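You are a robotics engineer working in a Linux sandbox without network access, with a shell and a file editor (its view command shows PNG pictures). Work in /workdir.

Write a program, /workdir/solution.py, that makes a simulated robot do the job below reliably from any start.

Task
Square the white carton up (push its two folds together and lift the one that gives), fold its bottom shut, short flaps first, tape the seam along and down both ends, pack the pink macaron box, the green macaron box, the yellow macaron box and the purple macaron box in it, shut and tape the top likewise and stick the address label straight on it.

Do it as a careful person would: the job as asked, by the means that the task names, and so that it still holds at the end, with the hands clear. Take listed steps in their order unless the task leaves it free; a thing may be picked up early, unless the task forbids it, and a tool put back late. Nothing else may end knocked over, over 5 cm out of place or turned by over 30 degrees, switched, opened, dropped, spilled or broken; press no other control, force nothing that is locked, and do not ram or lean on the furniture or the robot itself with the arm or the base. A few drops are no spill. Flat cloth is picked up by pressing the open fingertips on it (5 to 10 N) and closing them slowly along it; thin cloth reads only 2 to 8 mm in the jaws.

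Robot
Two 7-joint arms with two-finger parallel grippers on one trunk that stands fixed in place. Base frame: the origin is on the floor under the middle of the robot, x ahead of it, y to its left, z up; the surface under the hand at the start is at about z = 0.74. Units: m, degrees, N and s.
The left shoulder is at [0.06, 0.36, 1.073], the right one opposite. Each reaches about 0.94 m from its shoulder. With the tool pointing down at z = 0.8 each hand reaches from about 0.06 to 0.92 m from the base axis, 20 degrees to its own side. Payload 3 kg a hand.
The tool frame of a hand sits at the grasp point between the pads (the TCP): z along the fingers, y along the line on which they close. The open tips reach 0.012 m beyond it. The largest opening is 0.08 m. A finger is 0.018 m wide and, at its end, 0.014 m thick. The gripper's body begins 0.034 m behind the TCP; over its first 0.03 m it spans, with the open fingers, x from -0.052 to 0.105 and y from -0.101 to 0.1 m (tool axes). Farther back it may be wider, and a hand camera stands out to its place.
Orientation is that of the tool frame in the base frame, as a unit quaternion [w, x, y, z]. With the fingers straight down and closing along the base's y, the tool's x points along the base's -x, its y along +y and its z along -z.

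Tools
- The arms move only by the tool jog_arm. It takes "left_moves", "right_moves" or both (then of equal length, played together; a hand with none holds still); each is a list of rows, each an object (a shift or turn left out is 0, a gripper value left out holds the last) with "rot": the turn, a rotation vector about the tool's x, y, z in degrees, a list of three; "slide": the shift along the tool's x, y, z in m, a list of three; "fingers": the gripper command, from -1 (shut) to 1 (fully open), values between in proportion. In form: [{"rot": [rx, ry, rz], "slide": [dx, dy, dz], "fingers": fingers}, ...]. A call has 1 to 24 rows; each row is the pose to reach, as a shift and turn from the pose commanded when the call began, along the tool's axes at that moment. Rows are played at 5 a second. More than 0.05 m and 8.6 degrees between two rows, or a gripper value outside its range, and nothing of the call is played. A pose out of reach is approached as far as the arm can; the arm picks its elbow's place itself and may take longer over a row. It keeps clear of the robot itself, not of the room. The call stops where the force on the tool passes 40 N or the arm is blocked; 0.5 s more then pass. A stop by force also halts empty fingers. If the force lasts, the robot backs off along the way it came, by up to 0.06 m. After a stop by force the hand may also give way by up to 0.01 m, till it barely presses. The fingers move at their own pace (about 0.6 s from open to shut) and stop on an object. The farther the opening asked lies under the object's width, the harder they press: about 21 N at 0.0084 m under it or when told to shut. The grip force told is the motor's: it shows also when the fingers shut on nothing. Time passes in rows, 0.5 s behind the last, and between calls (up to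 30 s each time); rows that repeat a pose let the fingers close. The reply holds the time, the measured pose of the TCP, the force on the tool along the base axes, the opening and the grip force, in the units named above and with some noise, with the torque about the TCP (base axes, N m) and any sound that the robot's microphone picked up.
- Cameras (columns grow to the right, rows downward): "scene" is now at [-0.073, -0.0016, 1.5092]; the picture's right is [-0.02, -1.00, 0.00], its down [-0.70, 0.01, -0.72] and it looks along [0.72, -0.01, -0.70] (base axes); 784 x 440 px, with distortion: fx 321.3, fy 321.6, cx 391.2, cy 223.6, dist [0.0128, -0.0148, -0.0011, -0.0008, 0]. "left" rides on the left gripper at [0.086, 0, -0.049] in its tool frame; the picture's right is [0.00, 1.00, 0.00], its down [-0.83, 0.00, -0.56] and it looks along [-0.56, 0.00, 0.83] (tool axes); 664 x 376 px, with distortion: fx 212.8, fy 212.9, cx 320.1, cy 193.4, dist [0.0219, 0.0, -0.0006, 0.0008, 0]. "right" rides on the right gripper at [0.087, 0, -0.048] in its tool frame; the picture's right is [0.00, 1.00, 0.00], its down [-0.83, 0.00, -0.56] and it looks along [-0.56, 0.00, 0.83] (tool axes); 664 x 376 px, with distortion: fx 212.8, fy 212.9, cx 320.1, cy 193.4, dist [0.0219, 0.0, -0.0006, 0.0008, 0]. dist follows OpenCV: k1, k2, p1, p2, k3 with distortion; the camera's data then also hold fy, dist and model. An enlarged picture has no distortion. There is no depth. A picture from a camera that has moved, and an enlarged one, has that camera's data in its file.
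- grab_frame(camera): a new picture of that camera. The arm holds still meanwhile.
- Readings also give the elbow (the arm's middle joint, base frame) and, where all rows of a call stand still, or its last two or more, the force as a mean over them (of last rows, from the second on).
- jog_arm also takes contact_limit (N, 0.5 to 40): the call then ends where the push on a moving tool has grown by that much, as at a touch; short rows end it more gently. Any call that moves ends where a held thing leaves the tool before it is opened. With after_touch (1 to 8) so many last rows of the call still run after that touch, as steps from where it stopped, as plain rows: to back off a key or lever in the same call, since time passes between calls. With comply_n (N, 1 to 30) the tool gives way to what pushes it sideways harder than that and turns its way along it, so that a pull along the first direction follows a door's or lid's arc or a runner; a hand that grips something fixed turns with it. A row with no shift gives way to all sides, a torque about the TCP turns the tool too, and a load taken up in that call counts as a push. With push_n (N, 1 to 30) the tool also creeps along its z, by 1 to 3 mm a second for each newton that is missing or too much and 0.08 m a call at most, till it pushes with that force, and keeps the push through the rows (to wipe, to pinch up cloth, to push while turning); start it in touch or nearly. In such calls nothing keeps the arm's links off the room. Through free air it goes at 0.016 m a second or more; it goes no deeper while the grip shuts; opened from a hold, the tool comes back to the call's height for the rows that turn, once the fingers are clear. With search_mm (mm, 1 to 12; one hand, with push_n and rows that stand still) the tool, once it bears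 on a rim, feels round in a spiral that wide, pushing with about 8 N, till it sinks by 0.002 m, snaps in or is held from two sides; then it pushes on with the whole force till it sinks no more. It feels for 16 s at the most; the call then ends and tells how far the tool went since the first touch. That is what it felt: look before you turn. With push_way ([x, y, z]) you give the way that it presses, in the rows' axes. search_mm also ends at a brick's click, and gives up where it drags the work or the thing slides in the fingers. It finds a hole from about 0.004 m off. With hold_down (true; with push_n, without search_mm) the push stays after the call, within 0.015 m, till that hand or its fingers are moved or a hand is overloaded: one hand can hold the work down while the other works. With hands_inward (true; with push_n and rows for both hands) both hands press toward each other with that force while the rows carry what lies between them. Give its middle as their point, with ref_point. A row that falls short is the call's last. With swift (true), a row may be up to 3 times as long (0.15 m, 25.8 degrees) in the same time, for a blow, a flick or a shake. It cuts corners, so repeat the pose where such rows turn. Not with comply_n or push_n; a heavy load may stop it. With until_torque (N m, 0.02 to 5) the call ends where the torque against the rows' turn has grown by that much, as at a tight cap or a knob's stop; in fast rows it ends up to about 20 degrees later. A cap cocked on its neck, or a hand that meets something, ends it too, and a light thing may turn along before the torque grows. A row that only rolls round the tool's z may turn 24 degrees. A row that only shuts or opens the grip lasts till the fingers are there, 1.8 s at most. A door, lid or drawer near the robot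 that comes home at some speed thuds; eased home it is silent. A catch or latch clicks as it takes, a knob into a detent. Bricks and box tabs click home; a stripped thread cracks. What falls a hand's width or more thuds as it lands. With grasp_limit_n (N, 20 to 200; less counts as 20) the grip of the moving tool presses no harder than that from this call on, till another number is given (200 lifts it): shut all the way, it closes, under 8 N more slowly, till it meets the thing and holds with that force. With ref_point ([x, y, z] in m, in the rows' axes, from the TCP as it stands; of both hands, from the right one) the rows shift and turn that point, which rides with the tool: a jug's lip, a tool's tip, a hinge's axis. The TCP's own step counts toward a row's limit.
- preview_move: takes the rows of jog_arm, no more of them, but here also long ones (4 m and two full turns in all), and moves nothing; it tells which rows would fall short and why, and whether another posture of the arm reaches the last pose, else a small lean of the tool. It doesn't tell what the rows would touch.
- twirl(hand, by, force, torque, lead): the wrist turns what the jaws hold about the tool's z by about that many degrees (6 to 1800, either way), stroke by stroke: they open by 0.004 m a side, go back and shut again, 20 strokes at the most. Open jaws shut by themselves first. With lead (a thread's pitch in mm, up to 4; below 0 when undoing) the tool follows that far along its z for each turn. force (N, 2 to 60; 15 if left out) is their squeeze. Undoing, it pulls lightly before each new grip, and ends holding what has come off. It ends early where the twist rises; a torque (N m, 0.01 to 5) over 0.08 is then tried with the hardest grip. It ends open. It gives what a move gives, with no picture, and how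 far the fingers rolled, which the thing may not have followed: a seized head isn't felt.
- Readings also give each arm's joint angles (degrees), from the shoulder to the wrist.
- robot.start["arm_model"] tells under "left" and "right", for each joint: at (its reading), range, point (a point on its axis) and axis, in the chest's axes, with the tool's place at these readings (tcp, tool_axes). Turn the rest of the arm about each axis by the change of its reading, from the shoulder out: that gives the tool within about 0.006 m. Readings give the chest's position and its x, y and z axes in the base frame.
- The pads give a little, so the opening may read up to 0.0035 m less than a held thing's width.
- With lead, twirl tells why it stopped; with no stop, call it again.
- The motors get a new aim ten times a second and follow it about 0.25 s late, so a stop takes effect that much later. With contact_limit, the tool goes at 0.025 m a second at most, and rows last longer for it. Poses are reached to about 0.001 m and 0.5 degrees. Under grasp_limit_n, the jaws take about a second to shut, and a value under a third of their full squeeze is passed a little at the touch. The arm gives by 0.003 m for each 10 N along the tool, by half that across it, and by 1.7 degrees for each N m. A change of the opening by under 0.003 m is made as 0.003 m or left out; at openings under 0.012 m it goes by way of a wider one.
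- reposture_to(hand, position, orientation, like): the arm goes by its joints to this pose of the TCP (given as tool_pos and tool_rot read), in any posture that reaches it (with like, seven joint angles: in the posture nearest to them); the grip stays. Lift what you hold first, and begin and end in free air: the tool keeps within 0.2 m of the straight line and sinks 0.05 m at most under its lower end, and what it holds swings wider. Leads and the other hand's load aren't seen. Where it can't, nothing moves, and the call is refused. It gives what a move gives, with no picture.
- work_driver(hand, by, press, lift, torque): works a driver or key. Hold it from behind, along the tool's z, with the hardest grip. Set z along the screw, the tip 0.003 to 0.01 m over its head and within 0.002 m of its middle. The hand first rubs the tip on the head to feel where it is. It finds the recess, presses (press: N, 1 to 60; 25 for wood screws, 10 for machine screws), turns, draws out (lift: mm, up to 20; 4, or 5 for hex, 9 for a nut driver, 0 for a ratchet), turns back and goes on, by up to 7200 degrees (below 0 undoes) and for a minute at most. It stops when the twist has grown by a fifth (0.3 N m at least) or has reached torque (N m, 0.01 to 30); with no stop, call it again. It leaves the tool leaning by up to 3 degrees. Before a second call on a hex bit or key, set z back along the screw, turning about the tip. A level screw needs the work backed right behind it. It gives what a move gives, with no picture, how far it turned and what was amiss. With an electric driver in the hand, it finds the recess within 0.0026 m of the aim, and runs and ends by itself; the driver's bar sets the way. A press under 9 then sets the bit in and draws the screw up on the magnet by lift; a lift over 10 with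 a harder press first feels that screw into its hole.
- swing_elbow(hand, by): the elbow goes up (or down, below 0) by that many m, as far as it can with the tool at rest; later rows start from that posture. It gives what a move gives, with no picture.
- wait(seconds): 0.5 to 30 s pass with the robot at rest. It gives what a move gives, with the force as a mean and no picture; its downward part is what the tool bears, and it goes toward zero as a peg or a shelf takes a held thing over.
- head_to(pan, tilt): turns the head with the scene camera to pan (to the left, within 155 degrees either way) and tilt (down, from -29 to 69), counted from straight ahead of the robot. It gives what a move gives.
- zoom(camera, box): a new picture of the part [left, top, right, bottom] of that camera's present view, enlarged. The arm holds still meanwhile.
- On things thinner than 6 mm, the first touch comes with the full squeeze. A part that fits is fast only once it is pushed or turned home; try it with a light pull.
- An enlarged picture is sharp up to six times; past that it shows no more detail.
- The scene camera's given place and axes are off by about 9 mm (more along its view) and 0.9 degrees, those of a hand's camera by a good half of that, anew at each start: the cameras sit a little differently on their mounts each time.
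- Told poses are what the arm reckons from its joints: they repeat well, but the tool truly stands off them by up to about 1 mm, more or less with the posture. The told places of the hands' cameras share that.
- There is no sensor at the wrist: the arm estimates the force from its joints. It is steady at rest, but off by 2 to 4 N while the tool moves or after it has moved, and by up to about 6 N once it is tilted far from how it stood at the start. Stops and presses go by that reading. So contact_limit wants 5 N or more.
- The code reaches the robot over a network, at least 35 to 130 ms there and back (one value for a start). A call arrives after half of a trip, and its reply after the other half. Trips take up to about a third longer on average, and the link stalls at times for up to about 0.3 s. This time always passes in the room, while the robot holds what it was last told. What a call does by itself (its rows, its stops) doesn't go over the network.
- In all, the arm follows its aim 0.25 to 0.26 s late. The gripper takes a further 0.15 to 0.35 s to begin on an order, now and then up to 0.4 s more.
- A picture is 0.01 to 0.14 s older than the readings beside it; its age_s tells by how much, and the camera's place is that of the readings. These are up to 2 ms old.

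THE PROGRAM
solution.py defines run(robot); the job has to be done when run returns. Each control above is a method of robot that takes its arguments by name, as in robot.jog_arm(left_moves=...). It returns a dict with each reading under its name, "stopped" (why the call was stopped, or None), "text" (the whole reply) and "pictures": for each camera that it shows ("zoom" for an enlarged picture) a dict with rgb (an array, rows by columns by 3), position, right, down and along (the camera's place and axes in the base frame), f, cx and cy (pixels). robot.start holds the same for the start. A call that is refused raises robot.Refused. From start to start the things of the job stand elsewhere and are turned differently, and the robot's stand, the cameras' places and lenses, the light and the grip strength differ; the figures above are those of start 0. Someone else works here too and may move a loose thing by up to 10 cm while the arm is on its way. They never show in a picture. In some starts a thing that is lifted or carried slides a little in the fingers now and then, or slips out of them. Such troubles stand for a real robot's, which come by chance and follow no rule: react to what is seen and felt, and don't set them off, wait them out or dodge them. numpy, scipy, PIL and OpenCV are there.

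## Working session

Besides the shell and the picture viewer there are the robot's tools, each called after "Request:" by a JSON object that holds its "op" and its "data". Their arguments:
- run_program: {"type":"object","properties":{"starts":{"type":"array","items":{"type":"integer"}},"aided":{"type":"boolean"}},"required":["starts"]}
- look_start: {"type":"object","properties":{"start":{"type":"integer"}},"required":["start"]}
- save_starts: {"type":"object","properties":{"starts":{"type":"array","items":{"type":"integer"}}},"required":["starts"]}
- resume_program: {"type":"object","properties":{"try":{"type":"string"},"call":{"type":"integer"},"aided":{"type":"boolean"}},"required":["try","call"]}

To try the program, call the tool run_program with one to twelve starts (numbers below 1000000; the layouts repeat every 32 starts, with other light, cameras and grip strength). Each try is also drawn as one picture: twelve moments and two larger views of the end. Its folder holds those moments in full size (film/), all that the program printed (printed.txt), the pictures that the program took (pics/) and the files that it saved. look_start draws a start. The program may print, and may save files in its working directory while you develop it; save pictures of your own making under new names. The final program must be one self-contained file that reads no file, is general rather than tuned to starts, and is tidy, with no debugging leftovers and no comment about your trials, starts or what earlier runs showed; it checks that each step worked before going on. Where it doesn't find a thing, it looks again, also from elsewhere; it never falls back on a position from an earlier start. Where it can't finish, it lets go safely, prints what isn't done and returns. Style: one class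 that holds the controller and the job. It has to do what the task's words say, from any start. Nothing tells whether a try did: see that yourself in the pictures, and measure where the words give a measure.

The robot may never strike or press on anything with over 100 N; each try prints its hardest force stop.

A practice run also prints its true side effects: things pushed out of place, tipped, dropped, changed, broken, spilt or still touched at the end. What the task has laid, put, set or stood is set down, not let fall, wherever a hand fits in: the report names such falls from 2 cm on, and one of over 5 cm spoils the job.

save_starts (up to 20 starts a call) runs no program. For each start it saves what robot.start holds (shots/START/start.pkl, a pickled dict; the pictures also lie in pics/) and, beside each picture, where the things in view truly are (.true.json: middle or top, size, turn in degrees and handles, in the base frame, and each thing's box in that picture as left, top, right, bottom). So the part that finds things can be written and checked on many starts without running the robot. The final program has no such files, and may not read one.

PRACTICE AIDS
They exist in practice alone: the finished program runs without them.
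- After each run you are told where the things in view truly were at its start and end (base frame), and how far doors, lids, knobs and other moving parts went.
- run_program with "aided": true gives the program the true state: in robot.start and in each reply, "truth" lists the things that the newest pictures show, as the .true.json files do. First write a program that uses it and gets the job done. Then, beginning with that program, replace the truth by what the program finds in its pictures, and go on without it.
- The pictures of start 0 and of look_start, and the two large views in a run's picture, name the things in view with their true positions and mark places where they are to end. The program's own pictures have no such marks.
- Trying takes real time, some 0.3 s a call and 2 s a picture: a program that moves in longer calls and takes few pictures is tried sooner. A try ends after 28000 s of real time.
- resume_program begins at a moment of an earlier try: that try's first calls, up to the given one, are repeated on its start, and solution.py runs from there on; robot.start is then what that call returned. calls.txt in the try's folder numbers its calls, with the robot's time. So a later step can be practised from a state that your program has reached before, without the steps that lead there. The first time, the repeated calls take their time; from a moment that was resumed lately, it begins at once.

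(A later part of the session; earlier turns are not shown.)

```bash
cd /workdir/dev; sed -n 401,800p job.py
```

```text
        self.hold_beside_seam()
        self.tape_top(place, (0.003 - end, -18))
        self.round_corner(-1, (90, 0), (-20, near_tilt))
        self.cut_tape(self.tape_wall(-1, -0.008, -TAIL, near_tilt)[0])
        self.move_one(RIGHT, self.roller_at(-end - 0.04, -TAIL, -40), self.roller_at(-end - 0.05, 0.04, -20), speed=0.1)

    def cut_tape(self, wall):
        """Rocks the gun forward, with its roller on the near wall, till the blade has gone through the tape."""
        for attempt in range(3):
            if attempt:
                touch = self.feel_for_carton((wall - 0.008, -TAIL, -52), (1, 0), 1.5 + attempt)
                self.require(touch is not None, 'the roller does not meet the carton')
                wall = touch[0] + 0.002
            for tilt in (-55, -47, -43, -40, -37, -34):
                self.roll_tape((wall - 0.002, -TAIL, tilt))
                if self.heard('snap'):
                    return
        self.require(False, 'the tape was not cut')

    def use_gun(self, particular):
        """Takes the gun to the seam and back. A particular try lays no tape if the gun sits badly in the grip."""
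        self.lift_gun()
        self.move_one(RIGHT, self.roller_at(np.interp(self.centre[0], [0.585, 0.635], [END_HINGE, 0.03]), 0.07, 10, -0.15), speed=0.125, spin=38, gently=True)
        self.take_posture(RIGHT, self.aim[RIGHT], TAPING_JOINTS)
        self.move_one(RIGHT, self.roller_at(END_HINGE + 0.027, 0.05, 10), speed=0.125, gently=True)
        if self.allow_for_slip() or not particular:
            self.lay_strip()
        self.move_one(RIGHT, self.roller_at(0, 0.08, 0, -0.12))
        self.put_down(*self.gun_home, 0.25)

    def tidy_gun(self):
        """Sees to it that the gun lies where it was taken from."""
        for _ in range(4):
            self.find_thing('gun')
            (centre, yaw), (home, level) = self.things['gun'], self.gun_home
            if np.linalg.norm((centre - home)[:2]) < 0.022 and abs(wrap(yaw - azimuth(level[:, 0]))) < 13:
                return
            self.take_gun()
            self.unless_dropped(lambda: (self.lift_gun(), self.put_down(home, level, 0.12)))
            self.park(RIGHT)
        self.require(False, 'the tape gun is not back in its place')

    def tape_seam(self):
        """Tapes the seam shut. If the gun slips out on the way, it is taken up again and the strip begun anew."""
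        self.gun_home = None
        for attempt in range(6):
            self.lane = 0.0
            self.hold_seam()
            self.take_gun()
            self.unless_dropped(self.use_gun, attempt < 3)
            self.park()
            shut = self.find_carton(90, 90)
            if shut and self.seam_is_taped():
                return self.tidy_gun()
            self.require(shut or self.find_carton(89, 52) or self.find_carton(90, 70), 'the flaps have come open')
            self.find_thing('gun')
        self.require(False, 'the tape does not hold the seam')

    # ------------------------------------------------------------------ packing

    def turn_upright(self):
        """Squeezes the long walls between both hands and rolls the carton over on to its taped bottom."""
        def squeezing(level, roll, lean, gap=-0.004):
            poses = []
            for hand in HANDS:
                outward, camera = self.across * SIDE[hand], turn(self.across, roll) @ -Z
                axes = tool_axes(-outward * cos(lean) - camera * sin(lean), camera)
                reach = SIDE_HINGE + CARD / 2 + gap + FINGER * abs(sin(lean))
                poses.append((self.centre + Z * level + outward * reach - axes[:, 2] * TIP, axes, 0.08))
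            return poses

        start, carried, finish = RIM_BOTTOM_UP - 0.0865, TABLE + 0.21, TABLE + 0.0875
        self.move_both([squeezing(TABLE + 0.33, 0, -60, 0.1), squeezing(TABLE + 0.26, 0, -38, 0.03), squeezing(start, 0, -38, 0.015)])
        self.move_both([squeezing(start, 0, -38)], speed=0.04)
        self.move_both([squeezing(carried, 0, -20)] + [squeezing(carried, roll, lean) for roll, lean in ((45, -5), (90, 0), (135, 5), (180, 20))]
                       + [squeezing(finish + 0.015, 180, 25)], speed=0.1)
        self.move_both([squeezing(finish - 0.001, 180, 25)], speed=0.03)
        self.rim = RIM_UPRIGHT
        self.move_both([squeezing(finish, 180, 25, 0.02), squeezing(TABLE + 0.26, 180, 25, 0.05), squeezing(TABLE + 0.3, 90, 0, 0.1)])
        self.park()
        self.require(self.find_carton(0, 0), 'the carton does not stand on its bottom')

    def spread_top(self):
        self.carry_from_within(self.packing_place())
        self.spread('long', -88, 3)
        self.move_both(self.circling(90, 60, 30, 10))
        self.reach_inside('short')
        self.spread('short', -100, 4)
        self.move_both(self.circling(10, 35, 60, 90))
        self.park()
        self.require(self.find_carton(-56, -46), 'the top flaps did not stay open')

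    @staticmethod
    def box_grasp(depth):
        """Where the hand takes a box, in the box's own frame: near its top, leaning so that the camera rides high."""
        return vec(-0.008, 0, BOX[2] / 2 - depth), leaning(X, -14)

    def shoulder(self, hand):
        return vec(*self.readings['chest position']) + vec(0.06, 0.36 * SIDE[hand], 0)

    def overreach(self, hand, pose):
        """By how much a pose lies beyond what the arm reaches in comfort."""
        return np.linalg.norm(pose[0] - pose[1][:, 2] * 0.21 - self.shoulder(hand)) - 0.79

    def overhang(self, pose):
        """By how much a hand would stand out over the end of the table, towards the wall."""
        return self.table_side - (pose[0] + HAND_CORNERS @ pose[1].T)[:, 1].min()

    def hovering(self, hand, pose, lift):
        """A pose above another, kept off the wall and drawn in towards the shoulder as far as the arm needs."""
        position, axes, opening = pose
        position = position + Z * lift + Y * max(0, self.overhang(pose))
        back = unit((self.shoulder(hand) - position) * [1, 1, 0])
        return position + back * max(0, self.overreach(hand, (position, axes)) + 0.01), axes, opening

    def hindrance(self, hand, pose, clutter):
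        """By how much a grip lies out of reach or too near the wall, or leaves the fingers short of room."""
        room = rectangle_gap(clutter, pose[0], azimuth(pose[1][:, 1]), (pose[2] / 2 + 0.018, 0.012))
        among_things = pose[0][2] < TABLE + BOX[2] + TIP
        return max(0, self.overreach(hand, pose), self.overhang(pose), (0.004 - room) * among_things)

    def box_grip(self, name, centre, yaw, depth=0.002, rolls=(0, -7, 7), like=None):
        """The hand and pose that suit a box at a place on the table best, and what hinders them.

        A roll adds reach, or lifts the hand over the feeder. With like, the grip is to be the same hand's, turned the same way.
        """
        hand = like[0] if like else LEFT if centre[1] > 0.04 else RIGHT
        (point, tool), outward = self.box_grasp(depth), azimuth(centre - self.shoulder(hand)) * SIDE[hand]
        by_feeder, clutter, grips = rectangle_gap(self.feeder(), centre, yaw, (0.06, 0.1)) < 0.01, self.clutter(but=name), []
        height, tilt = self.fallen.get(name, (0, np.eye(3)))
        for bearing, roll in product(wrap(yaw * SIDE[hand] - 90, 180) + vec(90, -90, 270), rolls):
            box_axes = tilt @ turn(Z, bearing * SIDE[hand]) @ turn(X, roll)
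            too_low = by_feeder and roll * ((self.feeder().mean(axis=0) - centre) @ box_axes[:, 1]) <= 0
            unsuited = box_axes[:, 0] @ like[1][1][:, 0] < 0 if like else not -5 < bearing - outward < 215
            for opening in (0.066, 0.059) if abs(roll) < 10 else (0.08,):
                pose = centre + Z * (TABLE + BOX[2] / 2 + height) + box_axes @ point, box_axes @ tool, opening
                hindrance = self.hindrance(hand, pose, clutter) + unsuited
                grips.append((1000 * hindrance + 10 * too_low + 0.2 * abs(roll) + 0.01 * abs(bearing - 110) - opening, pose, hindrance))
        return hand, *min(grips, key=lambda grip: grip[0])[1:]

    def room_to_grip(self, centre, yaw, place):
        """The gap between a hand on a box and the spread flaps of a carton at the given place."""
        body = outline(centre, yaw, (0.09, 0.1))
        return min(rectangle_gap(body, place, self.work_yaw, half) for half in ((0.115, 0.15), (0.19, 0.08)))

    def packing_place(self):
        """Where the open carton stands clear of everything and leaves the most room to pick the boxes up."""
        def merit(place):
            rooms = [min(0.03, self.room_to_grip(*self.things[name], place)) for name in self.unpacked]
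            footing = rectangle_gap(self.clutter(), place, self.work_yaw, (END_HINGE, SIDE_HINGE))
            return sum(rooms) + 4 * min(footing, 0.025) - 0.05 * np.linalg.norm(place - middle)

        middle = self.work_place(RIM_UPRIGHT)
        return max((vec(middle[0], y, 0) for y in np.arange(middle[1], -0.101, -0.01)), key=merit)

    def take_box(self, name, depth=0.002, rolls=(0, -7, 7)):
        """Grips a box and lifts it off the table; tells whether that worked."""
        hand, pose, _ = self.box_grip(name, *self.things[name], depth, rolls)
        sideways = (self.park_pose(hand)[1] + pose[1])[:, 0] + Y * SIDE[hand] * 0.3
        self.move_one(hand, self.hovering(hand, (pose[0], tool_axes(pose[1][:, 2], sideways), pose[2]), 0.27),
                      self.hovering(hand, pose, 0.2), self.hovering(hand, pose, 0.1))
        if not self.has_moved(name, [hand]):
            pose = self.box_grip(name, *self.things[name], depth, rolls, like=(hand, pose))[1]
            self.move_one(hand, (pose[0] + Z * 0.05, *pose[1:]), may_stop=True)
            self.move_one(hand, pose, contact_limit=10, may_stop=True)
            if self.aim[hand][0][2] > pose[0][2] + 0.006:
                self.snags = [pose[0] + pose[1][:, 1] * side * (pose[2] / 2 + 0.012) for side in (-1, 1)]
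            elif self.take_hold(hand, self.box_grasp(depth), name, np.zeros(3), BOX, 25):
                self.snags = []
                self.move_one(hand, self.shifted(hand, Z * 0.03), speed=0.1, may_stop=True)
                if self.still_holds():
                    return True
            self.set_fingers(hand, pose[2])
        self.park(hand)
        return False

    def carry_box(self, name, deliver, *grip):
        """Takes a box and delivers it; tells whether it was gripped and stayed in the fingers."""
        if not self.take_box(name, *grip):
            return False
        hand = self.held['hand']
        self.fallen.pop(name, None)
        delivered = self.unless_dropped(deliver, hand)
        if not delivered:
            self.things[name], self.fallen[name] = (self.aim[hand][0] * [1, 1, 0], self.things[name][1]), (0, np.eye(3))
        self.park(hand)
        return delivered

    def is_handy(self, name, centre, yaw, place):
        return self.box_grip(name, centre, yaw)[2] < 0.003 and self.room_to_grip(centre, yaw, place) > 0

    def plan_draw(self, name, hand):
        """The short, free slide that lets a box be gripped: off the wall or a neighbour, or into reach."""
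        (centre, yaw), clutter = self.things[name], self.clutter(but=name)
        outward = azimuth(centre - self.shoulder(hand))

        def drawback(shift):
            gap = min(rectangle_gap(clutter, centre + shift * part, yaw, BOX[:2] / 2) for part in (0.25, 0.5, 0.75, 1))
            hindrance = self.box_grip(name, centre + shift - unit(shift) * 0.012, yaw, rolls=[0])[2]
            return hindrance + max(0, -gap, self.table_edge + 0.07 - (centre + shift)[0]) + 0.05 * np.linalg.norm(shift)

        return min((heading(outward + bearing * SIDE[hand]) * distance
                    for bearing, distance in product(range(0, 271, 15), (0.025, 0.04, 0.06, 0.09, 0.12))), key=drawback)

    def draw_box(self, name, hand):
        """Slides a box under the fingertips."""
        shift = self.plan_draw(name, hand)
        forward, height = unit(shift), self.fallen.get(name, [0])[0]

        def fingertips(lift, drawn=0):
            axes, top = leaning(forward, 20), self.things[name][0] + Z * (TABLE + BOX[2] + height + FINGER * sin(20))
            return self.hovering(hand, (top + shift * drawn - forward * 0.008 - axes[:, 2] * TIP, axes, 0.012), lift)

        bearings = np.linspace(90, wrap(azimuth(forward) * SIDE[hand] - 135) + 135, 4)[1:3]
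        turning = [(self.park_pose(hand)[0], leaning(heading(bearing * SIDE[hand]), 0)) for bearing in bearings]
        self.move_one(hand, *turning, fingertips(0.2), fingertips(0.06))
        self.move_one(hand, fingertips(0.012), speed=0.1)
        self.move_one(hand, fingertips(-0.002), speed=0.03)
        self.move_one(hand, fingertips(-0.002, 1), speed=0.04)
        self.move_one(hand, fingertips(0.05, 1), fingertips(0.2, 1), *turning[::-1])
        self.park(hand)

    def bring_box_near(self, name, place):
        """Moves a box that lies too far off, or in the way of the flaps, to a free spot."""
        centre, yaw = self.things[name]
        side = SIDE[self.box_grip(name, centre, yaw)[0]]
        clutter = self.clutter(but=name)
        spots = [vec(x, y * side, 0) for x in np.arange(self.table_edge + 0.09, 0.8, 0.02) for y in np.arange(0.24, 0.5, 0.02)]
        spots = [spot for spot in spots if self.is_handy(name, spot - Y * 0.01, yaw, place) and self.room_to_grip(spot, yaw, place) > 0.02]
        self.require(spots, f'there is no free spot for the {name} box')
        spot = max(spots, key=lambda spot: min(0.045, rectangle_gap(clutter, spot, yaw, BOX[:2] / 2)) - 0.02 * np.linalg.norm(spot - centre))

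        def deliver(hand):
            self.move_one(hand, self.hovering(hand, self.shifted(hand, 0), 0.07), speed=0.12)
            self.put_down(spot + Z * (TABLE + BOX[2] / 2), self.held['home'][1], 0.1)

        if self.carry_box(name, deliver, *REACHING_GRIP):
            self.things[name] = spot, yaw

    def make_handy(self, name, place):
        """Sees to it that a box lies where a hand can take it to a carton at the given place."""
        for _ in range(6):
            if self.is_handy(name, *self.things[name], place):
                return
            hand, pose, hindrance = self.box_grip(name, *self.things[name], *REACHING_GRIP)
            only_in_the_way = self.room_to_grip(*self.things[name], place) <= 0
            only_far = self.overreach(hand, self.box_grip(name, *self.things[name])[1]) > 0.003
            if hindrance < 0.003 and (only_in_the_way or only_far):
                self.bring_box_near(name, place)
            else:
                self.draw_box(name, hand)
            self.find_thing(name)
        self.require(False, f'the {name} box lies where it cannot be gripped')

    def lower_into_carton(self, hand, slot, roll):
        """Sets the held box across the carton, and nudges its neighbour up on the way.

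        The hand rolls so that its body dips inside and clears the end wall.
        """
        def inside(lift, short=0.0):
            outward = self.along * np.sign(slot)
            rolled = turn(np.cross(outward, Z), roll)
            low_edge = self.on_carton(slot, 0, TABLE + 2 * CARD + 0.004 + lift) - outward * (BOX[1] / 2 + short)
            return self.holding(low_edge + rolled @ (outward * BOX[1] + Z * BOX[2]) / 2, rolled @ turn(Z, self.yaw + 90 * SIDE[hand]))

        self.move_one(hand, self.hovering(hand, self.shifted(hand, 0), inside(0.21)[0][2] - self.aim[hand][0][2]))
        for attempt, short in enumerate((0.014, 0.024, 0.006)):
            if attempt:
                self.move_one(hand, inside(0.21, short), (self.park_pose(hand)[0], self.aim[hand][1]))
                self.require(self.find_carton(-56, -46), 'the carton is no longer open')
            self.move_one(hand, inside(0.21, short))
            self.allow_for_slip()
            self.move_one(hand, inside(0.15, short), speed=0.12)
            self.move_one(hand, inside(0.02, short), inside(0.02), inside(0), contact_limit=8, may_stop=True)
            self.require(self.still_holds(), 'a box slipped out of the fingers')
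            if self.aim[hand][0][2] < inside(0.014)[0][2]:
                break
        self.require(self.aim[hand][0][2] < inside(0.055)[0][2], 'a box does not go into the carton')
        self.release(BOX[1] + 0.009, 0.025)

    def pack_box(self, name, slot, roll):
        for _ in range(6):
            self.make_handy(name, self.centre)
            self.carry_box(name, lambda hand: self.lower_into_carton(hand, slot, roll))
            self.require(self.find_carton(-56, -46), 'the carton is no longer open')
            if self.box_is_inside(name):
                return self.unpacked.remove(name)
            self.find_thing(name)
        self.require(False, f'the {name} box is not in the carton')

    def pack(self):
        self.spread_top()
        for name, (slot, roll) in zip(BOXES, ((0.088, 25), (-0.088, 25), (0.04, 19), (-0.04, 16))):
            self.pack_box(name, slot, roll)

    # ------------------------------------------------------------------ label

    @staticmethod
    def pinching(hinge, forward, slope, opening=None):
        """The left hand's pose with a corner of the pads on the label's near third, which slopes up from its hinge."""
        to_hinge, left = forward * cos(slope) - Z * sin(slope), np.cross(Z, forward)
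        axes = tool_axes(to_hinge * cos(50) - left * sin(50), -left * cos(50) - to_hinge * sin(50))
        return hinge - to_hinge * 0.037, axes, opening

    def take_label(self):
        """Pinches the end of the label that stands out over the feeder and peels it off."""
        for _ in range(4):
            centre, yaw = self.things['label']
            forward = heading(yaw)
            hinge = centre - forward * LABEL_LENGTH / 6 + Z * (LABEL_LEVEL - 0.001)
            self.move_one(LEFT, (hinge - forward * 0.1 + Z * 0.25, leaning(-forward, 0), 0.05),
                          self.pinching(hinge - forward * 0.06 + Z * 0.15, forward, 45))
            if self.has_moved('label', [LEFT], ['scene', RIGHT]):
                continue
            self.move_one(LEFT, self.pinching(hinge - forward * 0.04, forward, 32), speed=0.12)
            self.move_one(LEFT, self.pinching(hinge, forward, 32), speed=0.05)
            self.set_fingers(LEFT, 0, hold=0.6, grasp_limit_n=200)
            self.move_one(LEFT, self.pinching(hinge - forward * 0.07 + Z * 0.1, forward, 40), speed=0.04)
            self.move_one(LEFT, self.shifted(LEFT, Z * 0.06))
            if not self.sight('label', ['scene', RIGHT], 0.6):
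                return
            self.set_fingers(LEFT, 0.05)
        self.require(False, 'the label did not come off the feeder')

    def pressing(self, along, across, lift):
        """The right hand's pose with its shut fingertips on the carton's top."""
        axes = leaning(-self.across, 35)
        return self.on_carton(along, across, self.rim + CARD / 2 + FINGER * sin(35) + lift) - axes[:, 2] * TIP, axes, 0.0

    def stick_label(self):
        """Lays the label far end first on the left half of the top, and presses it down from there."""
        third, top, lane = LABEL_LENGTH / 3, self.rim + CARD / 2, LABEL_WIDTH / 2 - 0.003
        self.take_label()
        shown = self.on_carton(0, 0.12, top + 0.13)
        self.move_one(LEFT, self.pinching(shown - self.along * 0.015 + Z * 0.005, self.along, 15))
        twist = self.find_stripe(self.views_of(shown, (0.1, 0.1), ['scene', RIGHT], shown[2] + 0.03), shown - Z * 0.004, 30)
        self.require(twist is not None, 'the label is not in the fingers')
        far_end, forward = self.on_carton(LABEL_LENGTH / 2, lane, top), heading(self.yaw - twist)

        def laying(rise, slope, lift=0.0):
            return self.pinching(far_end + 2 * third * (Z * sin(rise) - self.along * cos(rise)) + Z * lift, forward, slope)

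        self.move_one(LEFT, laying(50, 40, 0.03))
        self.move_one(LEFT, laying(50, 40, -0.001), speed=0.04)
        self.move_one(LEFT, laying(35, 45), laying(20, 55), laying(10, 62), laying(3, 66), speed=0.04, spin=15)
        self.move_one(RIGHT, self.pressing(third, -0.08, 0.1), self.pressing(third, lane - 0.015, 0.015))
        self.move_one(RIGHT, self.pressing(third, lane - 0.015, -0.003), speed=0.03)
        self.set_fingers(LEFT, 0.02, hold=0.4)
        self.move_one(LEFT, self.shifted(LEFT, Z * 0.015 - self.along * 0.045), speed=0.025)
        self.move_one(LEFT, self.shifted(LEFT, Z * 0.1 + self.across * 0.1))
        self.park(LEFT)
        for along in (0, -third):
            self.move_one(RIGHT, self.shifted(RIGHT, Z * 0.025), self.pressing(along, lane, 0.022), speed=0.1)
            self.move_one(RIGHT, self.pressing(along, lane, -0.003), speed=0.04, hold=0.4)
        self.move_one(RIGHT, self.shifted(RIGHT, Z * 0.03), speed=0.05)
        self.park()
        self.require(self.find_carton(90, 90), 'the parcel is not to be seen')
        twist = self.find_stripe(self.carton_views, self.on_carton(0, lane, top), 0)
        self.require(twist is not None and abs(twist) < 8, 'the label does not lie straight on the carton')

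    # ------------------------------------------------------------------ the whole job

    def let_go(self):
        """Leaves off safely: what is held goes back to its place and the hands go clear."""
        try:
            if self.still_holds():
                hand = self.held['hand']
                home = self.held['home']
                self.move_one(hand, self.shifted(hand, Z * 0.12 - X * 0.02), speed=0.05, may_stop=True)
                self.move_one(hand, (self.park_pose(hand)[0] + X * 0.05 + Z * 0.04, self.aim[hand][1]), speed=0.1, may_stop=True)
                if self.still_holds():
                    self.unless_dropped(self.put_down, *home, 0.25)
            self.park()
        except Exception as trouble:
            print('The hands could not go clear:', trouble)

    def steps(self):
        return [('square the carton up', self.square_up), ('fold its bottom shut', self.fold_bottom),
                ('tape the bottom', self.tape_seam), ('turn the carton upright', self.turn_upright),
                ('pack the boxes', self.pack), ('fold the top shut', self.fold_top),
                ('tape the top', self.tape_seam), ('stick the label on', self.stick_label)]

    def run(self):
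        steps = self.steps()
        for index, (_, step) in enumerate(steps):
            try:
                step()
            except Exception as trouble:
                self.let_go()
                print(f'Stopped because {trouble}. Not done:', '; '.join(name for name, _ in steps[index:]))
                return
        print('The carton is packed, taped and labelled.')


def run(robot):
    Packer(robot).run()
```

```bash
cd /workdir/dev; cat see.py find.py
```

```text
    # ------------------------------------------------------------------ cameras

    def set_up_cameras(self):
        """Notes how each camera is said to sit: on its hand's tool frame, or in the base frame."""
        self.mounts, self.corrections = {}, {camera: np.zeros(6) for camera in CAMERAS}
        for camera in CAMERAS:
            self.note_mount(camera, self.robot.start['pictures'][camera])

    def note_mount(self, camera, view):
        origin, base = self.carrier(camera)
        axes = np.column_stack([view['right'], view['down'], view['along']])
        self.mounts[camera] = dict(place=base.T @ (view['position'] - origin), axes=base.T @ axes, f=view['f'],
                                   middle=vec(view['cx'], view['cy']), size=vec(*view['rgb'].shape[1::-1]))

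    def carrier(self, camera):
        return self.measured(camera) if camera in HANDS else (np.zeros(3), np.eye(3))

    def picture(self, camera, points=None):
        """An undistorted picture, enlarged on the given points."""
        mount, (origin, base) = self.mounts[camera], self.carrier(camera)
        low, high = np.zeros(2), mount['size']
        if points is not None:
            local = ((points - origin) @ base - mount['place']) @ mount['axes']
            pixels = mount['f'] * local[:, :2] / np.maximum(local[:, 2:], 0.01) + mount['middle']
            low = np.clip(pixels.min(axis=0), 0, mount['size'] - 60)
            high = np.clip(pixels.max(axis=0), low + 60, mount['size'])
        view = self.call('zoom', camera=camera, box=[int(edge) for edge in (*low, *high)])['pictures']['zoom']
        return dict(view, camera=camera, tones=tones(view['rgb']))

    def eye(self, view):
        """Where the camera truly was, and its axes."""
        correction, axes = self.corrections[view['camera']], np.column_stack([view['right'], view['down'], view['along']])
        return view['position'] + axes @ correction[:3], axes @ Rotation.from_rotvec(np.radians(correction[3:])).as_matrix()

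    def project(self, view, points):
        position, axes = self.eye(view)
        local = (points - position) @ axes
        return view['f'] * local[..., :2] / np.maximum(local[..., 2:], 0.005) + (view['cx'], view['cy'])

    def colour_at(self, view, colour, points):
        return np.nan_to_num(likeness(sample(view['tones'], self.project(view, points)), colour))

    def search(self, model, colour, state, views, shifts, yaws, step, fill=0.0):
        """The state, among shifts and yaws, whose outline best parts a colour from its surroundings."""
        maps = []
        for view in views:
            pixel = np.linalg.norm(model(state)[0][0] - view['position']) / view['f']
            size = 2 * int(min(fill / pixel, 120) / 2) + 1
            filled = cv2.morphologyEx(likeness(view['tones'], colour), cv2.MORPH_CLOSE, np.ones((size, size), np.uint8))
            maps.append(cv2.GaussianBlur(filled, (0, 0), 0.3 * step / pixel))
        best = -np.inf, state
        for yaw in yaws:
            turned = vec(*state[:2], yaw, *state[3:])
            solid, contrasts = model(turned), []
            for view, colour_map in zip(views, maps):
                owners, spots, _, outward = contour(solid, self.eye(view)[0], 0.015)
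                points = on_blocks(solid, owners, spots) + shifts[:, None]
                inside, outside = (sample(colour_map, self.project(view, points + outward * side * 0.7 * step)) for side in (-1, 1))
                contrasts.append(np.nan_to_num(inside - outside))
            scores = np.hstack(contrasts).mean(axis=1)
            if scores.max() > best[0]:
                turned[:2] += shifts[scores.argmax(), :2]
                best = scores.max(), turned
        return best[1]

    def match_edges(self, solid, colour, view, reach):
        """For each outline sample in view, the strongest edge within reach that has the colour on its inner side."""
        position = self.eye(view)[0]
        owners, spots, runs, outward = contour(solid, position, 0.006)
        points = on_blocks(solid, owners, spots)
        pixels = self.project(view, points)
        tangents = self.project(view, points + runs * 0.001) - pixels
        tangents /= np.linalg.norm(tangents, axis=1, keepdims=True)
        normals = tangents[:, ::-1] * (1, -1)
        scale = np.sum((self.project(view, points + outward * 0.001) - pixels) * normals, axis=1) / 0.001
        normals, scale = normals * np.sign(scale)[:, None], np.abs(scale)
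        shown = np.isfinite(sample(view['tones'], pixels)[:, 0])
        if not shown.any():
            return None
        owners, spots, pixels, tangents, normals, scale = (part[shown] for part in (owners, spots, pixels, tangents, normals, scale))
        width = np.maximum(reach * scale, 2)[:, None]
        steps = np.arange(-int(width.max()) - 4, int(width.max()) + 4.1, 0.5)
        lines = pixels[:, None] + normals[:, None] * steps[:, None]
        profiles = np.mean([sample(view['tones'], lines + tangents[:, None] * aside) for aside in (-3, -1.5, 0, 1.5, 3)], axis=0)
        alike, inner, outer = likeness(profiles, colour), profiles[:, 3:-7], profiles[:, 7:-3]
        change = np.hypot(np.linalg.norm((outer - inner)[..., :2], axis=2), (outer - inner)[..., 2] / (outer + inner)[..., 2])
        strength, steps = np.nan_to_num(change * alike[:, :-10] * (1 - 0.5 * alike[:, 10:])), steps[5:-5]
        peaks = np.zeros_like(strength)
        peaks[:, 1:-1] = strength[:, 1:-1] * (change[:, 1:-1] >= np.maximum(change[:, :-2], change[:, 2:]))
        best = (np.minimum(peaks, 0.3) * np.exp(-(steps / width) ** 2) * (np.abs(steps) <= width)).argmax(axis=1)
        weights = np.clip(peaks[np.arange(len(best)), best] / 0.1 - 0.15, 0, 1) * (best > 0)
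        return dict(view=view, owners=owners, spots=spots, normals=normals / scale[:, None], weights=weights,
                    found=pixels + normals * steps[best, None])

    def misfits(self, solid, match):
        """How far, in metres, the outline lies from the edges that were matched to it."""
        pixels = self.project(match['view'], on_blocks(solid, match['owners'], match['spots']))
        return np.sum((pixels - match['found']) * match['normals'], axis=1)

    def fit(self, model, colour, guess, spread, views, reaches=(0.012, 0.006, 0.003, 0.002)):
        """Refines a state on the pictures' edges; also tells what share of the outline they bear out."""
        state, share = vec(*guess), 0.0
        for reach in reaches:
            matches = [match for view in views if (match := self.match_edges(model(state), colour, view, reach))]
            if not matches:
                return state, 0.0

            def residuals(deviations):
                solid = model(guess + deviations * spread)
                misfit = np.concatenate([self.misfits(solid, match) for match in matches]) / (0.25 * reach)
                return np.concatenate([weights * np.sign(misfit) * np.sqrt(np.log1p(misfit ** 2)), deviations])

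            weights = np.concatenate([match['weights'] for match in matches])
            state = guess + spread * least_squares(residuals, (state - guess) / spread, method='lm', ftol=1e-4, xtol=1e-4).x
            solid = model(state)
            share = np.mean(weights * (np.abs(np.concatenate([self.misfits(solid, match) for match in matches])) < 0.0015))
        return state, share

    def locate(self, look, views, guess, reach, spread=()):
        """The state of a thing within reach of a guess, and the share of its outline that the pictures bear out."""
        model, colour, yaws, fill = look
        state = self.search(model, colour, guess, views, grid(*reach, 0.01), yaws, 0.012, fill)
        state = self.search(model, colour, state, views, grid(0.02, 0.02, 0.004), state[2] + np.arange(-9, 10, 3), 0.005, fill)
        return self.fit(model, colour, state, vec(0.02, 0.02, 10, *spread), views, (0.01, 0.006, 0.003, 0.002))

    def views_of(self, centre, reach, cameras, top=TABLE + 0.08):
        ring = outline(centre * [1, 1, 0], 0, reach)
        return [self.picture(camera, np.vstack([ring + Z * TABLE, ring + Z * top])) for camera in cameras]

    # ------------------------------------------------------------------ finding things

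    @staticmethod
    def lookout(hand, x, y, height, bearing):
        return vec(x, y, TABLE + height), leaning(heading(bearing * SIDE[hand]), 0), 0.08

    def idle_hands(self):
        return [hand for hand in HANDS if np.linalg.norm(self.aim[hand][0] - self.park_pose(hand)[0]) < 0.02 and self.opening(hand) > 0.07]

    def note_thing(self, name, state):
        self.things[name] = vec(*state[:2], 0), state[2]
        if name in self.fallen:
            centre, axes, _ = box_solid(state)[0]
            self.fallen[name] = centre[2] - TABLE - BOX[2] / 2, axes @ turn(Z, -state[2])

    def look_for(self, name, views, guess, reach):
        """A loose thing's state, and the share of it that shows. A box that has fallen may lie askew on something."""
        flat, share = self.locate(LOOKS[name], views, guess, reach)
        if name not in self.fallen or share > 0.85:
            return flat, share
        to_eye = views[-1]['position'] - vec(*flat[:2], TABLE + BOX[2] / 2)
        guesses = [vec(*(flat[:2] + to_eye[:2] / to_eye[2] * lift), flat[2], lift, pitch, 0) for lift, pitch in ((0.025, -20), (0.025, 20), (0.045, 0))]
        askew = max((self.fit(box_solid, name, guess, vec(0.02, 0.02, 10, 0.015, 12, 10), views, (0.02, 0.012, 0.006, 0.003, 0.002))
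                     for guess in guesses), key=lambda find: find[1])
        return askew if askew[1] > share + 0.1 and askew[0][3] > 0.004 else (flat, share)

    def scan_table(self, names):
        """Searches the whole table for things: from the head and with the parked hands, from several places if need be."""
        hands, finds = self.idle_hands(), {name: [] for name in names}
        for x, y, bearing, least in ((0.55, 0.38, 160, 0.55), (0.68, 0.3, 100, 0.45), (0.62, 0.4, 60, 0.28)):
            views = {hand: self.views_of(vec(0.68, 0.33 * SIDE[hand], 0), (0.27, 0.38), ['scene']) for hand in HANDS}
            if hands:
                self.move(**{hand: [self.lookout(hand, x, y * SIDE[hand], 0.38, bearing)] for hand in hands})
                for hand in hands:
                    views[hand].append(self.picture(hand))
                self.park(*hands)
            for name in list(finds):
                finds[name] += [self.look_for(name, views[hand], vec(0.68, lane * SIDE[hand], 0), (0.25, 0.17))
                                for hand in HANDS for lane in (0.16, 0.48)]
                state, share = max(finds[name], key=lambda find: find[1])
                if share > least:
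                    self.note_thing(name, state)
                    del finds[name]
            if not finds:
                return
        self.require(False, 'these things are not to be seen: ' + ', '.join(finds))

    def sight(self, name, cameras, least):
        """Looks for a thing round its last place, and notes where it is if enough of it shows."""
        centre = self.things[name][0]
        views = self.views_of(centre, (0.22, 0.3) if name == 'flat' else (0.2, 0.2), cameras)
        state, share = self.look_for(name, views, centre, (0.12, 0.12))
        if share > least:
            self.note_thing(name, state)
        return share > least

    def find_thing(self, name, least=0.6):
        if not self.sight(name, ['scene'], least):
            self.scan_table([name])

    def has_moved(self, name, hands, cameras=None):
        """Looks at a thing once more just before the hands go down to it."""
        centre, yaw = self.things[name]
        if not self.sight(name, cameras or hands, 0.38):
            self.park(*hands)
            self.scan_table([name])
            return True
        return np.linalg.norm(self.things[name][0] - centre) > 0.015 or abs(wrap(self.things[name][1] - yaw, 180)) > 8

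    def calibrate(self):
        """Learns how the three cameras truly sit, from views of the flat carton; tells whether these agree."""
        def model(state):
            self.corrections = dict(zip(CAMERAS, state[3:].reshape(3, 6)))
            return flat_solid(state)

        self.corrections, self.things['flat'] = dict.fromkeys(CAMERAS, np.zeros(6)), (vec(0.65, 0, 0), 0)
        self.find_thing('flat', 0.4)
        centre, yaw = self.things['flat']
        views = self.views_of(centre, (0.2, 0.25), CAMERAS)
        for ahead, aside, height, bearing in ((0.055, 0.2, 0.33, 40), (-0.13, 0.15, 0.33, 160), (-0.03, 0.13, 0.15, 110)):
            self.move(**{hand: [self.lookout(hand, centre[0] + ahead, centre[1] + aside * SIDE[hand], height, bearing)] for hand in HANDS})
            views += self.views_of(centre, (0.2, 0.25), HANDS)
        self.park()
        spread = np.concatenate([(0.05, 0.05, 10), np.repeat([0.007, 0.7, 0.004, 0.4, 0.004, 0.4], 3)])
        state, share = self.fit(model, 'white', vec(*centre[:2], yaw, *np.zeros(18)), spread, views, (0.025, 0.015, 0.008, 0.004, 0.002, 0.002))
        self.note_thing('flat', state)
        return share > 0.6 and not self.has_moved('flat', HANDS, ['scene'])

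    def measure_table(self):
        """Notes where the table's top begins, and where it ends on the right."""
        view, = self.views_of(vec(0.65, -0.3, 0), (0.35, 0.55), ['scene'])
        depths, sides = np.arange(0.28, 0.7, 0.004), np.arange(-0.85, -0.4, 0.004)
        points = np.array([[(x, y, TABLE) for y in np.arange(-0.45, 0.2, 0.01)] for x in depths])
        brightness = np.nan_to_num(sample(view['tones'], self.project(view, points))[..., 2], nan=9)
        lights_up = np.quantile(brightness[4:] - brightness[:-4], 0.4, axis=1) > 0.15
        self.require(lights_up.any(), 'the table is not to be seen')
        self.table_edge = depths[4:][lights_up].min() + 0.004
        points = np.array([[(self.table_edge + x, y, TABLE) for x in np.arange(0.04, 0.5, 0.01)] for y in sides])
        wooden = self.colour_at(view, 'wood', points).mean(axis=1) > 0.35
        self.require(wooden.any(), 'the end of the table is not to be seen')
        self.table_side = sides[wooden].min()

    def measure_depth(self):
        """Notes how far back the middle of the table is bare."""
        view, = self.views_of(vec(0.8, 0, 0), (0.2, 0.2), ['scene'])
        depths = np.arange(0.7, 1, 0.004)
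        points = np.array([[(x, y, TABLE) for y in np.arange(-0.12, 0.16, 0.01)] for x in depths])
        self.table_back = depths[self.colour_at(view, 'wood', points).mean(axis=1) > 0.75].max(initial=self.table_edge + 0.4)

    def survey(self):
        self.park()
        self.call('head_to', pan=0, tilt=47)
        self.note_mount('scene', self.call('grab_frame', camera='scene')['pictures']['scene'])
        self.require(any(self.calibrate() for _ in range(3)), 'the cameras do not agree on the flat carton')
        self.measure_table()
        self.measure_depth()
        self.scan_table(['gun', 'label', *BOXES])

    def sight_carton(self, flaps):
        """The state of the standing carton, if enough of it shows from where the cameras are."""
        look = lambda state: carton_solid(state, self.rim), 'white', self.yaw + np.arange(-24, 25, 8), 0
        self.carton_views = self.views_of(self.centre, (0.22, 0.22), CAMERAS, self.rim + FLAP)
        finds = [self.locate(look, self.carton_views, vec(*self.centre[:2], self.yaw, 0, *flaps), (reach, reach), (3, 10, 10, 10, 10))
                 for reach in (0.02, 0.12)]
        state, share = max(finds, key=lambda find: find[1])
        return state if share > 0.38 else None

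    def find_carton(self, short, long):
        """Finds the standing carton; tells whether it is there with its short and long flaps at about these angles."""
        flaps, hands = vec(short, short, long, long), self.idle_hands()
        state = self.sight_carton(flaps)
        for ahead, bearing in ((0.04, 60), (-0.08, 130)):
            if state is None and hands:
                x, y, _ = self.centre
                self.move(**{hand: [self.lookout(hand, x + ahead, y + 0.26 * SIDE[hand], 0.38, bearing)] for hand in hands})
                state = self.sight_carton(flaps)
                self.park(*hands)
        if state is None:
            return False
        self.centre, self.yaw = vec(*state[:2], 0), state[2]
        return np.abs(state[4:] - flaps).max() < 22

    def colour_share(self, views, colour, points):
        return np.max([self.colour_at(view, colour, np.array(points)) for view in views], axis=0).mean()

    def seam_is_taped(self):
        top = [self.on_carton(along, across, self.rim + CARD / 2) for along in np.linspace(-0.1, 0.1, 21) for across in (-0.01, 0.01)]
        end = [self.on_carton(-END_HINGE - CARD / 2, across, self.rim - down) for down in (0.012, 0.02, 0.028) for across in (-0.01, 0.01)]
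        return all(self.colour_share(self.carton_views, 'tape', points) > 0.7 for points in (top, end))

    def box_is_inside(self, name):
        lids = [self.on_carton(along, across, TABLE + 2 * CARD + BOX[2]) for along, across, _ in grid(LENGTH / 2, WIDTH / 2, 0.003)]
        return self.colour_share(self.carton_views, name, lids) > 0.025

    def find_stripe(self, views, place, slope):
        """The yaw, against the carton's, of a label near a place, judged by its red stripe; None if it does not show."""
        def stripe(state):
            return [(vec(state[0], state[1], state[3]), turn(Z, state[2]) @ turn(Y, state[4]), vec(*STRIPE, 0) / 2)]

        look = stripe, 'red', self.yaw + np.arange(-40, 41, 8), 0.008
        state, share = self.locate(look, views, vec(*place[:2], 0, place[2], slope), (0.06, 0.06), (0.004, 5))
        return state[2] - self.yaw if share > 0.25 else None

    # ------------------------------------------------------------------ holding things

    def take_hold(self, hand, grasp, colour, middle, size, squeeze):
        """Shuts the fingers on a coloured block of a thing, with the hand at a grasp (point, axes) in the thing's own frame."""
        self.set_fingers(hand, 0, grasp_limit_n=squeeze)
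        if abs(self.opening(hand) - size[1]) > 0.011:
            return False
        (position, axes), (point, tool) = self.aim[hand], grasp
        level = turn(Z, azimuth(axes @ tool.T @ X))
        self.held = dict(hand=hand, pose=(-tool.T @ point, tool.T), home=(position - level @ point, level),
                         colour=colour, middle=middle, size=size)
        state, share = self.seen_in_fingers()
        self.held['misjudged'] = np.clip(state, -SURE_WITHIN, SURE_WITHIN) * (share > 0.4)
        return True

    def seen_in_fingers(self):
        """The held thing's shift and turn in the tool frame, as the hand's camera shows them, and the share of it that shows."""
        held = self.held
        (position, axes), views = self.measured(held['hand']), [self.picture(held['hand'])]

        def block(state):
            centre, own_axes = displaced(held['pose'], state)
            return [(position + axes @ (centre + own_axes @ held['middle']), axes @ own_axes, held['size'] / 2)]

        return max((self.fit(block, held['colour'], vec(0, 0, 0, 0, pitch, 0), vec(1e-5, 0.002, 0.01, 1, 10, 1), views,
                             (0.012, 0.008, 0.005, 0.003, 0.002, 0.001)) for pitch in (0, -16, 16)), key=lambda find: find[1])

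    def still_holds(self):
        if self.held and self.opening(self.held['hand']) < self.held['size'][1] / 2:
            self.held = None
        return self.held is not None

    def allow_for_slip(self):
        """Follows the held thing if it has slid or swung between the pads; tells whether it still sits nearly as it did."""
        self.require(self.still_holds(), 'a held thing slipped out of the fingers')
        state, share = self.seen_in_fingers()
        slip = (state - self.held['misjudged']) * (SURE_WITHIN > 0)
        if share > 0.4 and (np.abs(slip) > 0.7 * SURE_WITHIN).any():
            self.held['pose'] = displaced(self.held['pose'], slip)
        return share > 0.4 and (np.abs(slip) <= 2.5 * SURE_WITHIN).all()

    def unless_dropped(self, work, *arguments):
        """Does work with a thing in the hand; tells whether it stayed there till it was let go."""
        try:
            work(*arguments)
        except RuntimeError:
            if self.still_holds():
                raise
            return False
        return True

    def holding(self, centre, own_axes):
        """The hand's pose that puts the held thing at a pose."""
        offset, axes_in_tool = self.held['pose']
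        axes = own_axes @ axes_in_tool.T
        return centre - axes @ offset, axes, None

    def release(self, opening, back):
        hand = self.held['hand']
        self.set_fingers(hand, opening, hold=0.4)
        self.held = None
        self.move_one(hand, self.shifted(hand, -back * self.aim[hand][1][:, 2]), speed=0.06)

    def put_down(self, centre, own_axes, lift):
        """Carries the held thing over a place on the table, and lowers it till it stands."""
        hand = self.held['hand']
        self.move_one(hand, *(self.hovering(hand, self.holding(centre, own_axes), height) for height in (lift, 0.09)),
                      speed=0.14, spin=35, gently=True)
        self.allow_for_slip()
        self.move_one(hand, self.holding(centre + Z * 0.035, own_axes), speed=0.05)
        standing = self.holding(centre - Z * 0.002, own_axes)
        for _ in range(3):
            self.move_one(hand, standing, contact_limit=8, may_stop=True)
            self.require(self.still_holds(), 'a held thing slipped out of the fingers')
            if self.aim[hand][0][2] < standing[0][2] + 0.008:
                break
        self.release(self.held['size'][1] + 0.03, 0.05)
```

```bash
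cd /workdir; grep -n "stage\|STOP\|held\|gun" runs/046_start44/log.txt | sed -n 1,200p | cut -c1-220 | tail -70
```

```text
1:=== stage 0 after call 0 t=0 wall=0
13:  scan gun [ 0.61  -0.249] -2 no truth | label [0.702 0.334] -9 no truth | pink [0.494 0.336] 35 no truth | green [0.669 0.5  ] -23 no truth | yellow [ 0.539 -0.419] 2 no truth | purple [ 0.861 -0.394] -66 no truth ed
45:=== stage 1 after call 67 t=114 wall=266
94:=== stage 2 after call 125 t=232 wall=517
97:#128 t241 take_gun:1036<tape_seam:1201 l F[-1 0 10] R[573 -264 883] F[0 1 1] o60 | 
98:  sight gun ['right'] True 0.93 moved [-1  2] no truth
99:#130 t242 take_gun:1039<tape_seam:1201 l F[0 -1 9] R[572 -262 818] F[0 0 -1] o60 | 
100:#131 t244 take_gun:1040<tape_seam:1201 l F[0 0 10] R[572 -262 773] F[0 0 1] o60 | 
101:#132 t246 take_hold:680<take_gun:1041 l F[0 0 9] R[571 -262 773] F[-2 1 5] o22 | 
102:  held [-1.6 -0.2] 0.93
103:#134 t249 lift_gun:1056<use_gun:1174 l F[0 -1 9] R[584 -283 828] F[-1 2 -4] o22 T[-0.2 0.3 -0.1]  | 
104:#135 t253 lift_gun:1057<use_gun:1174 l F[0 0 9] R[584 -299 999] F[0 -2 -6] o22 T[0.1 0.3 -0.2]  | 
105:#136 t258 use_gun:1175<unless_dropped:720 l F[0 -1 9] R[694 -174 1170] F[-1 0 -2] o22 T[-0.1 -0. -0.2]  | 
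106:#137 t259 take_posture:381<use_gun:1176 reposture_to l F[0 -1 9] R[695 -175 1171] F[2 0 -1] o22 T[-0.3 0.1 0.2]  | 
107:#138 t262 use_gun:1177<unless_dropped:720 l F[0 0 9] R[750 -32 1150] F[0 -2 -2] o22 T[-0.1 -0.1 -0.1]  | 
108:  held [ 0.  -0.1] 0.82
109:#140 t266 lay_strip:1148<use_gun:1179 l F[-1 0 10] R[852 -52 941] F[1 1 -2] o22 T[-0.1 -0.1 -0.1]  | 
110:  held [ 0.7 -2.3] 0.86
124:  held [-2.5  2. ] 0.84
142:  held [-1.9 -2. ] 0.84
158:#189 t342 lay_strip:1157<use_gun:1179 l F[2 -3 10] R[352 45 1149] F[1 0 -4] o22 T[0.1 0.3 0.1]  | 
159:#190 t344 use_gun:1180<unless_dropped:720 l F[1 -2 11] R[555 -118 1188] F[1 0 -3] o22 T[0.1 0.2 0.2]  | 
160:#191 t349 put_down:742<use_gun:1181 l F[1 -3 11] R[572 -252 1036] F[0 1 -2] o22 T[-0.1 0.1 0.2]  | 
161:#192 t353 put_down:742<use_gun:1181 R[573 -263 875] F[1 -1 1] o0 T[0.1 0.1 0. ] STOP stopped in row 13 (right hand): the held thing left the tool; the commanded pose is now the measured one | 
174:  sight gun ['scene'] False 0.44 moved [0 0] no truth
181:  scan gun [ 0.54  -0.266] 41 no truth edge 0.40000000000000013 0.8520000000000001 -0.5899999999999997
182:#226 t404 take_gun:1036<tidy_gun:1190 R[525 -301 883] F[1 1 0] o60 | 
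183:  sight gun ['right'] True 0.48 moved [-8 -9] no truth
184:#228 t405 take_gun:1039<tidy_gun:1190 R[517 -311 818] F[-2 -1 0] o60 | 
185:#229 t407 take_gun:1040<tidy_gun:1190 R[517 -311 773] F[0 -1 2] o60 | 
186:#230 t408 take_hold:680<take_gun:1041 R[517 -311 773] F[0 -2 2] o40 | 
187:#231 t410 take_gun:1043<tidy_gun:1190 R[517 -311 773] F[1 -2 2] o60 | 
188:#232 t414 park:373<take_gun:1044 R[541 -280 1129] F[0 -1 2] o80 | 
189:  sight gun ['scene'] False 0.49 moved [0 0] no truth
196:  scan gun [ 0.543 -0.263] 35 no truth edge 0.40000000000000013 0.8520000000000001 -0.5899999999999997
197:#252 t445 take_gun:1036<tidy_gun:1190 R[525 -296 883] F[1 -2 -2] o60 | 
198:  sight gun ['right'] True 0.48 moved [-11  -6] no truth
199:#254 t447 take_gun:1039<tidy_gun:1190 R[516 -304 818] F[0 1 0] o60 | 
200:#255 t448 take_gun:1040<tidy_gun:1190 R[516 -304 773] F[-1 -1 0] o60 | 
201:#256 t450 take_hold:680<take_gun:1041 R[516 -304 773] F[-1 -1 0] o40 | 
202:#257 t452 take_gun:1043<tidy_gun:1190 R[516 -304 773] F[-1 -1 0] o60 | 
203:#258 t455 park:373<take_gun:1044 R[541 -280 1130] F[2 -1 2] o80 | 
204:  sight gun ['scene'] False 0.49 moved [0 0] no truth
211:, in take_gun
212:    self.find_thing('gun')
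225:RuntimeError: these things are not to be seen: gun
```

```bash
cd /workdir; ls runs/046_start44 runs/046_start44/film runs/046_start44/views | head -80; grep -n "#191\|#192" runs/046_start44/full.txt | cut -c1-400
```

```text
runs/046_start44:
calls.txt
film
film.png
full.txt
log.txt
pics
printed.txt
solution.py
state_0.pkl
state_1.pkl
state_2.pkl
stops.txt
views

runs/046_start44/film:
00_0s.png
01_23s.png
02_59s.png
03_84s.png
04_107s.png
05_144s.png
06_172s.png
07_219s.png
08_273s.png
09_338s.png
10_404s.png
11_482s.png

runs/046_start44/views:
004_scene.pkl
005_scene.pkl
006_left.pkl
007_right.pkl
009_left.pkl
010_right.pkl
012_left.pkl
013_right.pkl
015_left.pkl
016_right.pkl
018_scene.pkl
019_scene.pkl
020_scene.pkl
021_scene.pkl
022_scene.pkl
024_left.pkl
025_right.pkl
028_scene.pkl
029_left.pkl
030_right.pkl
036_scene.pkl
037_scene.pkl
039_scene.pkl
040_left.pkl
041_right.pkl
054_scene.pkl
055_left.pkl
056_right.pkl
058_scene.pkl
059_left.pkl
060_right.pkl
064_scene.pkl
065_left.pkl
066_right.pkl
086_scene.pkl
087_left.pkl
088_right.pkl
090_scene.pkl
091_left.pkl
092_right.pkl
095_scene.pkl
096_left.pkl
097_right.pkl
113_scene.pkl
114_left.pkl
115_right.pkl
117_scene.pkl
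118_left.pkl
119_right.pkl
122_scene.pkl
2959:#191 put_down:742<use_gun:1181
2981:#192 put_down:742<use_gun:1181
```

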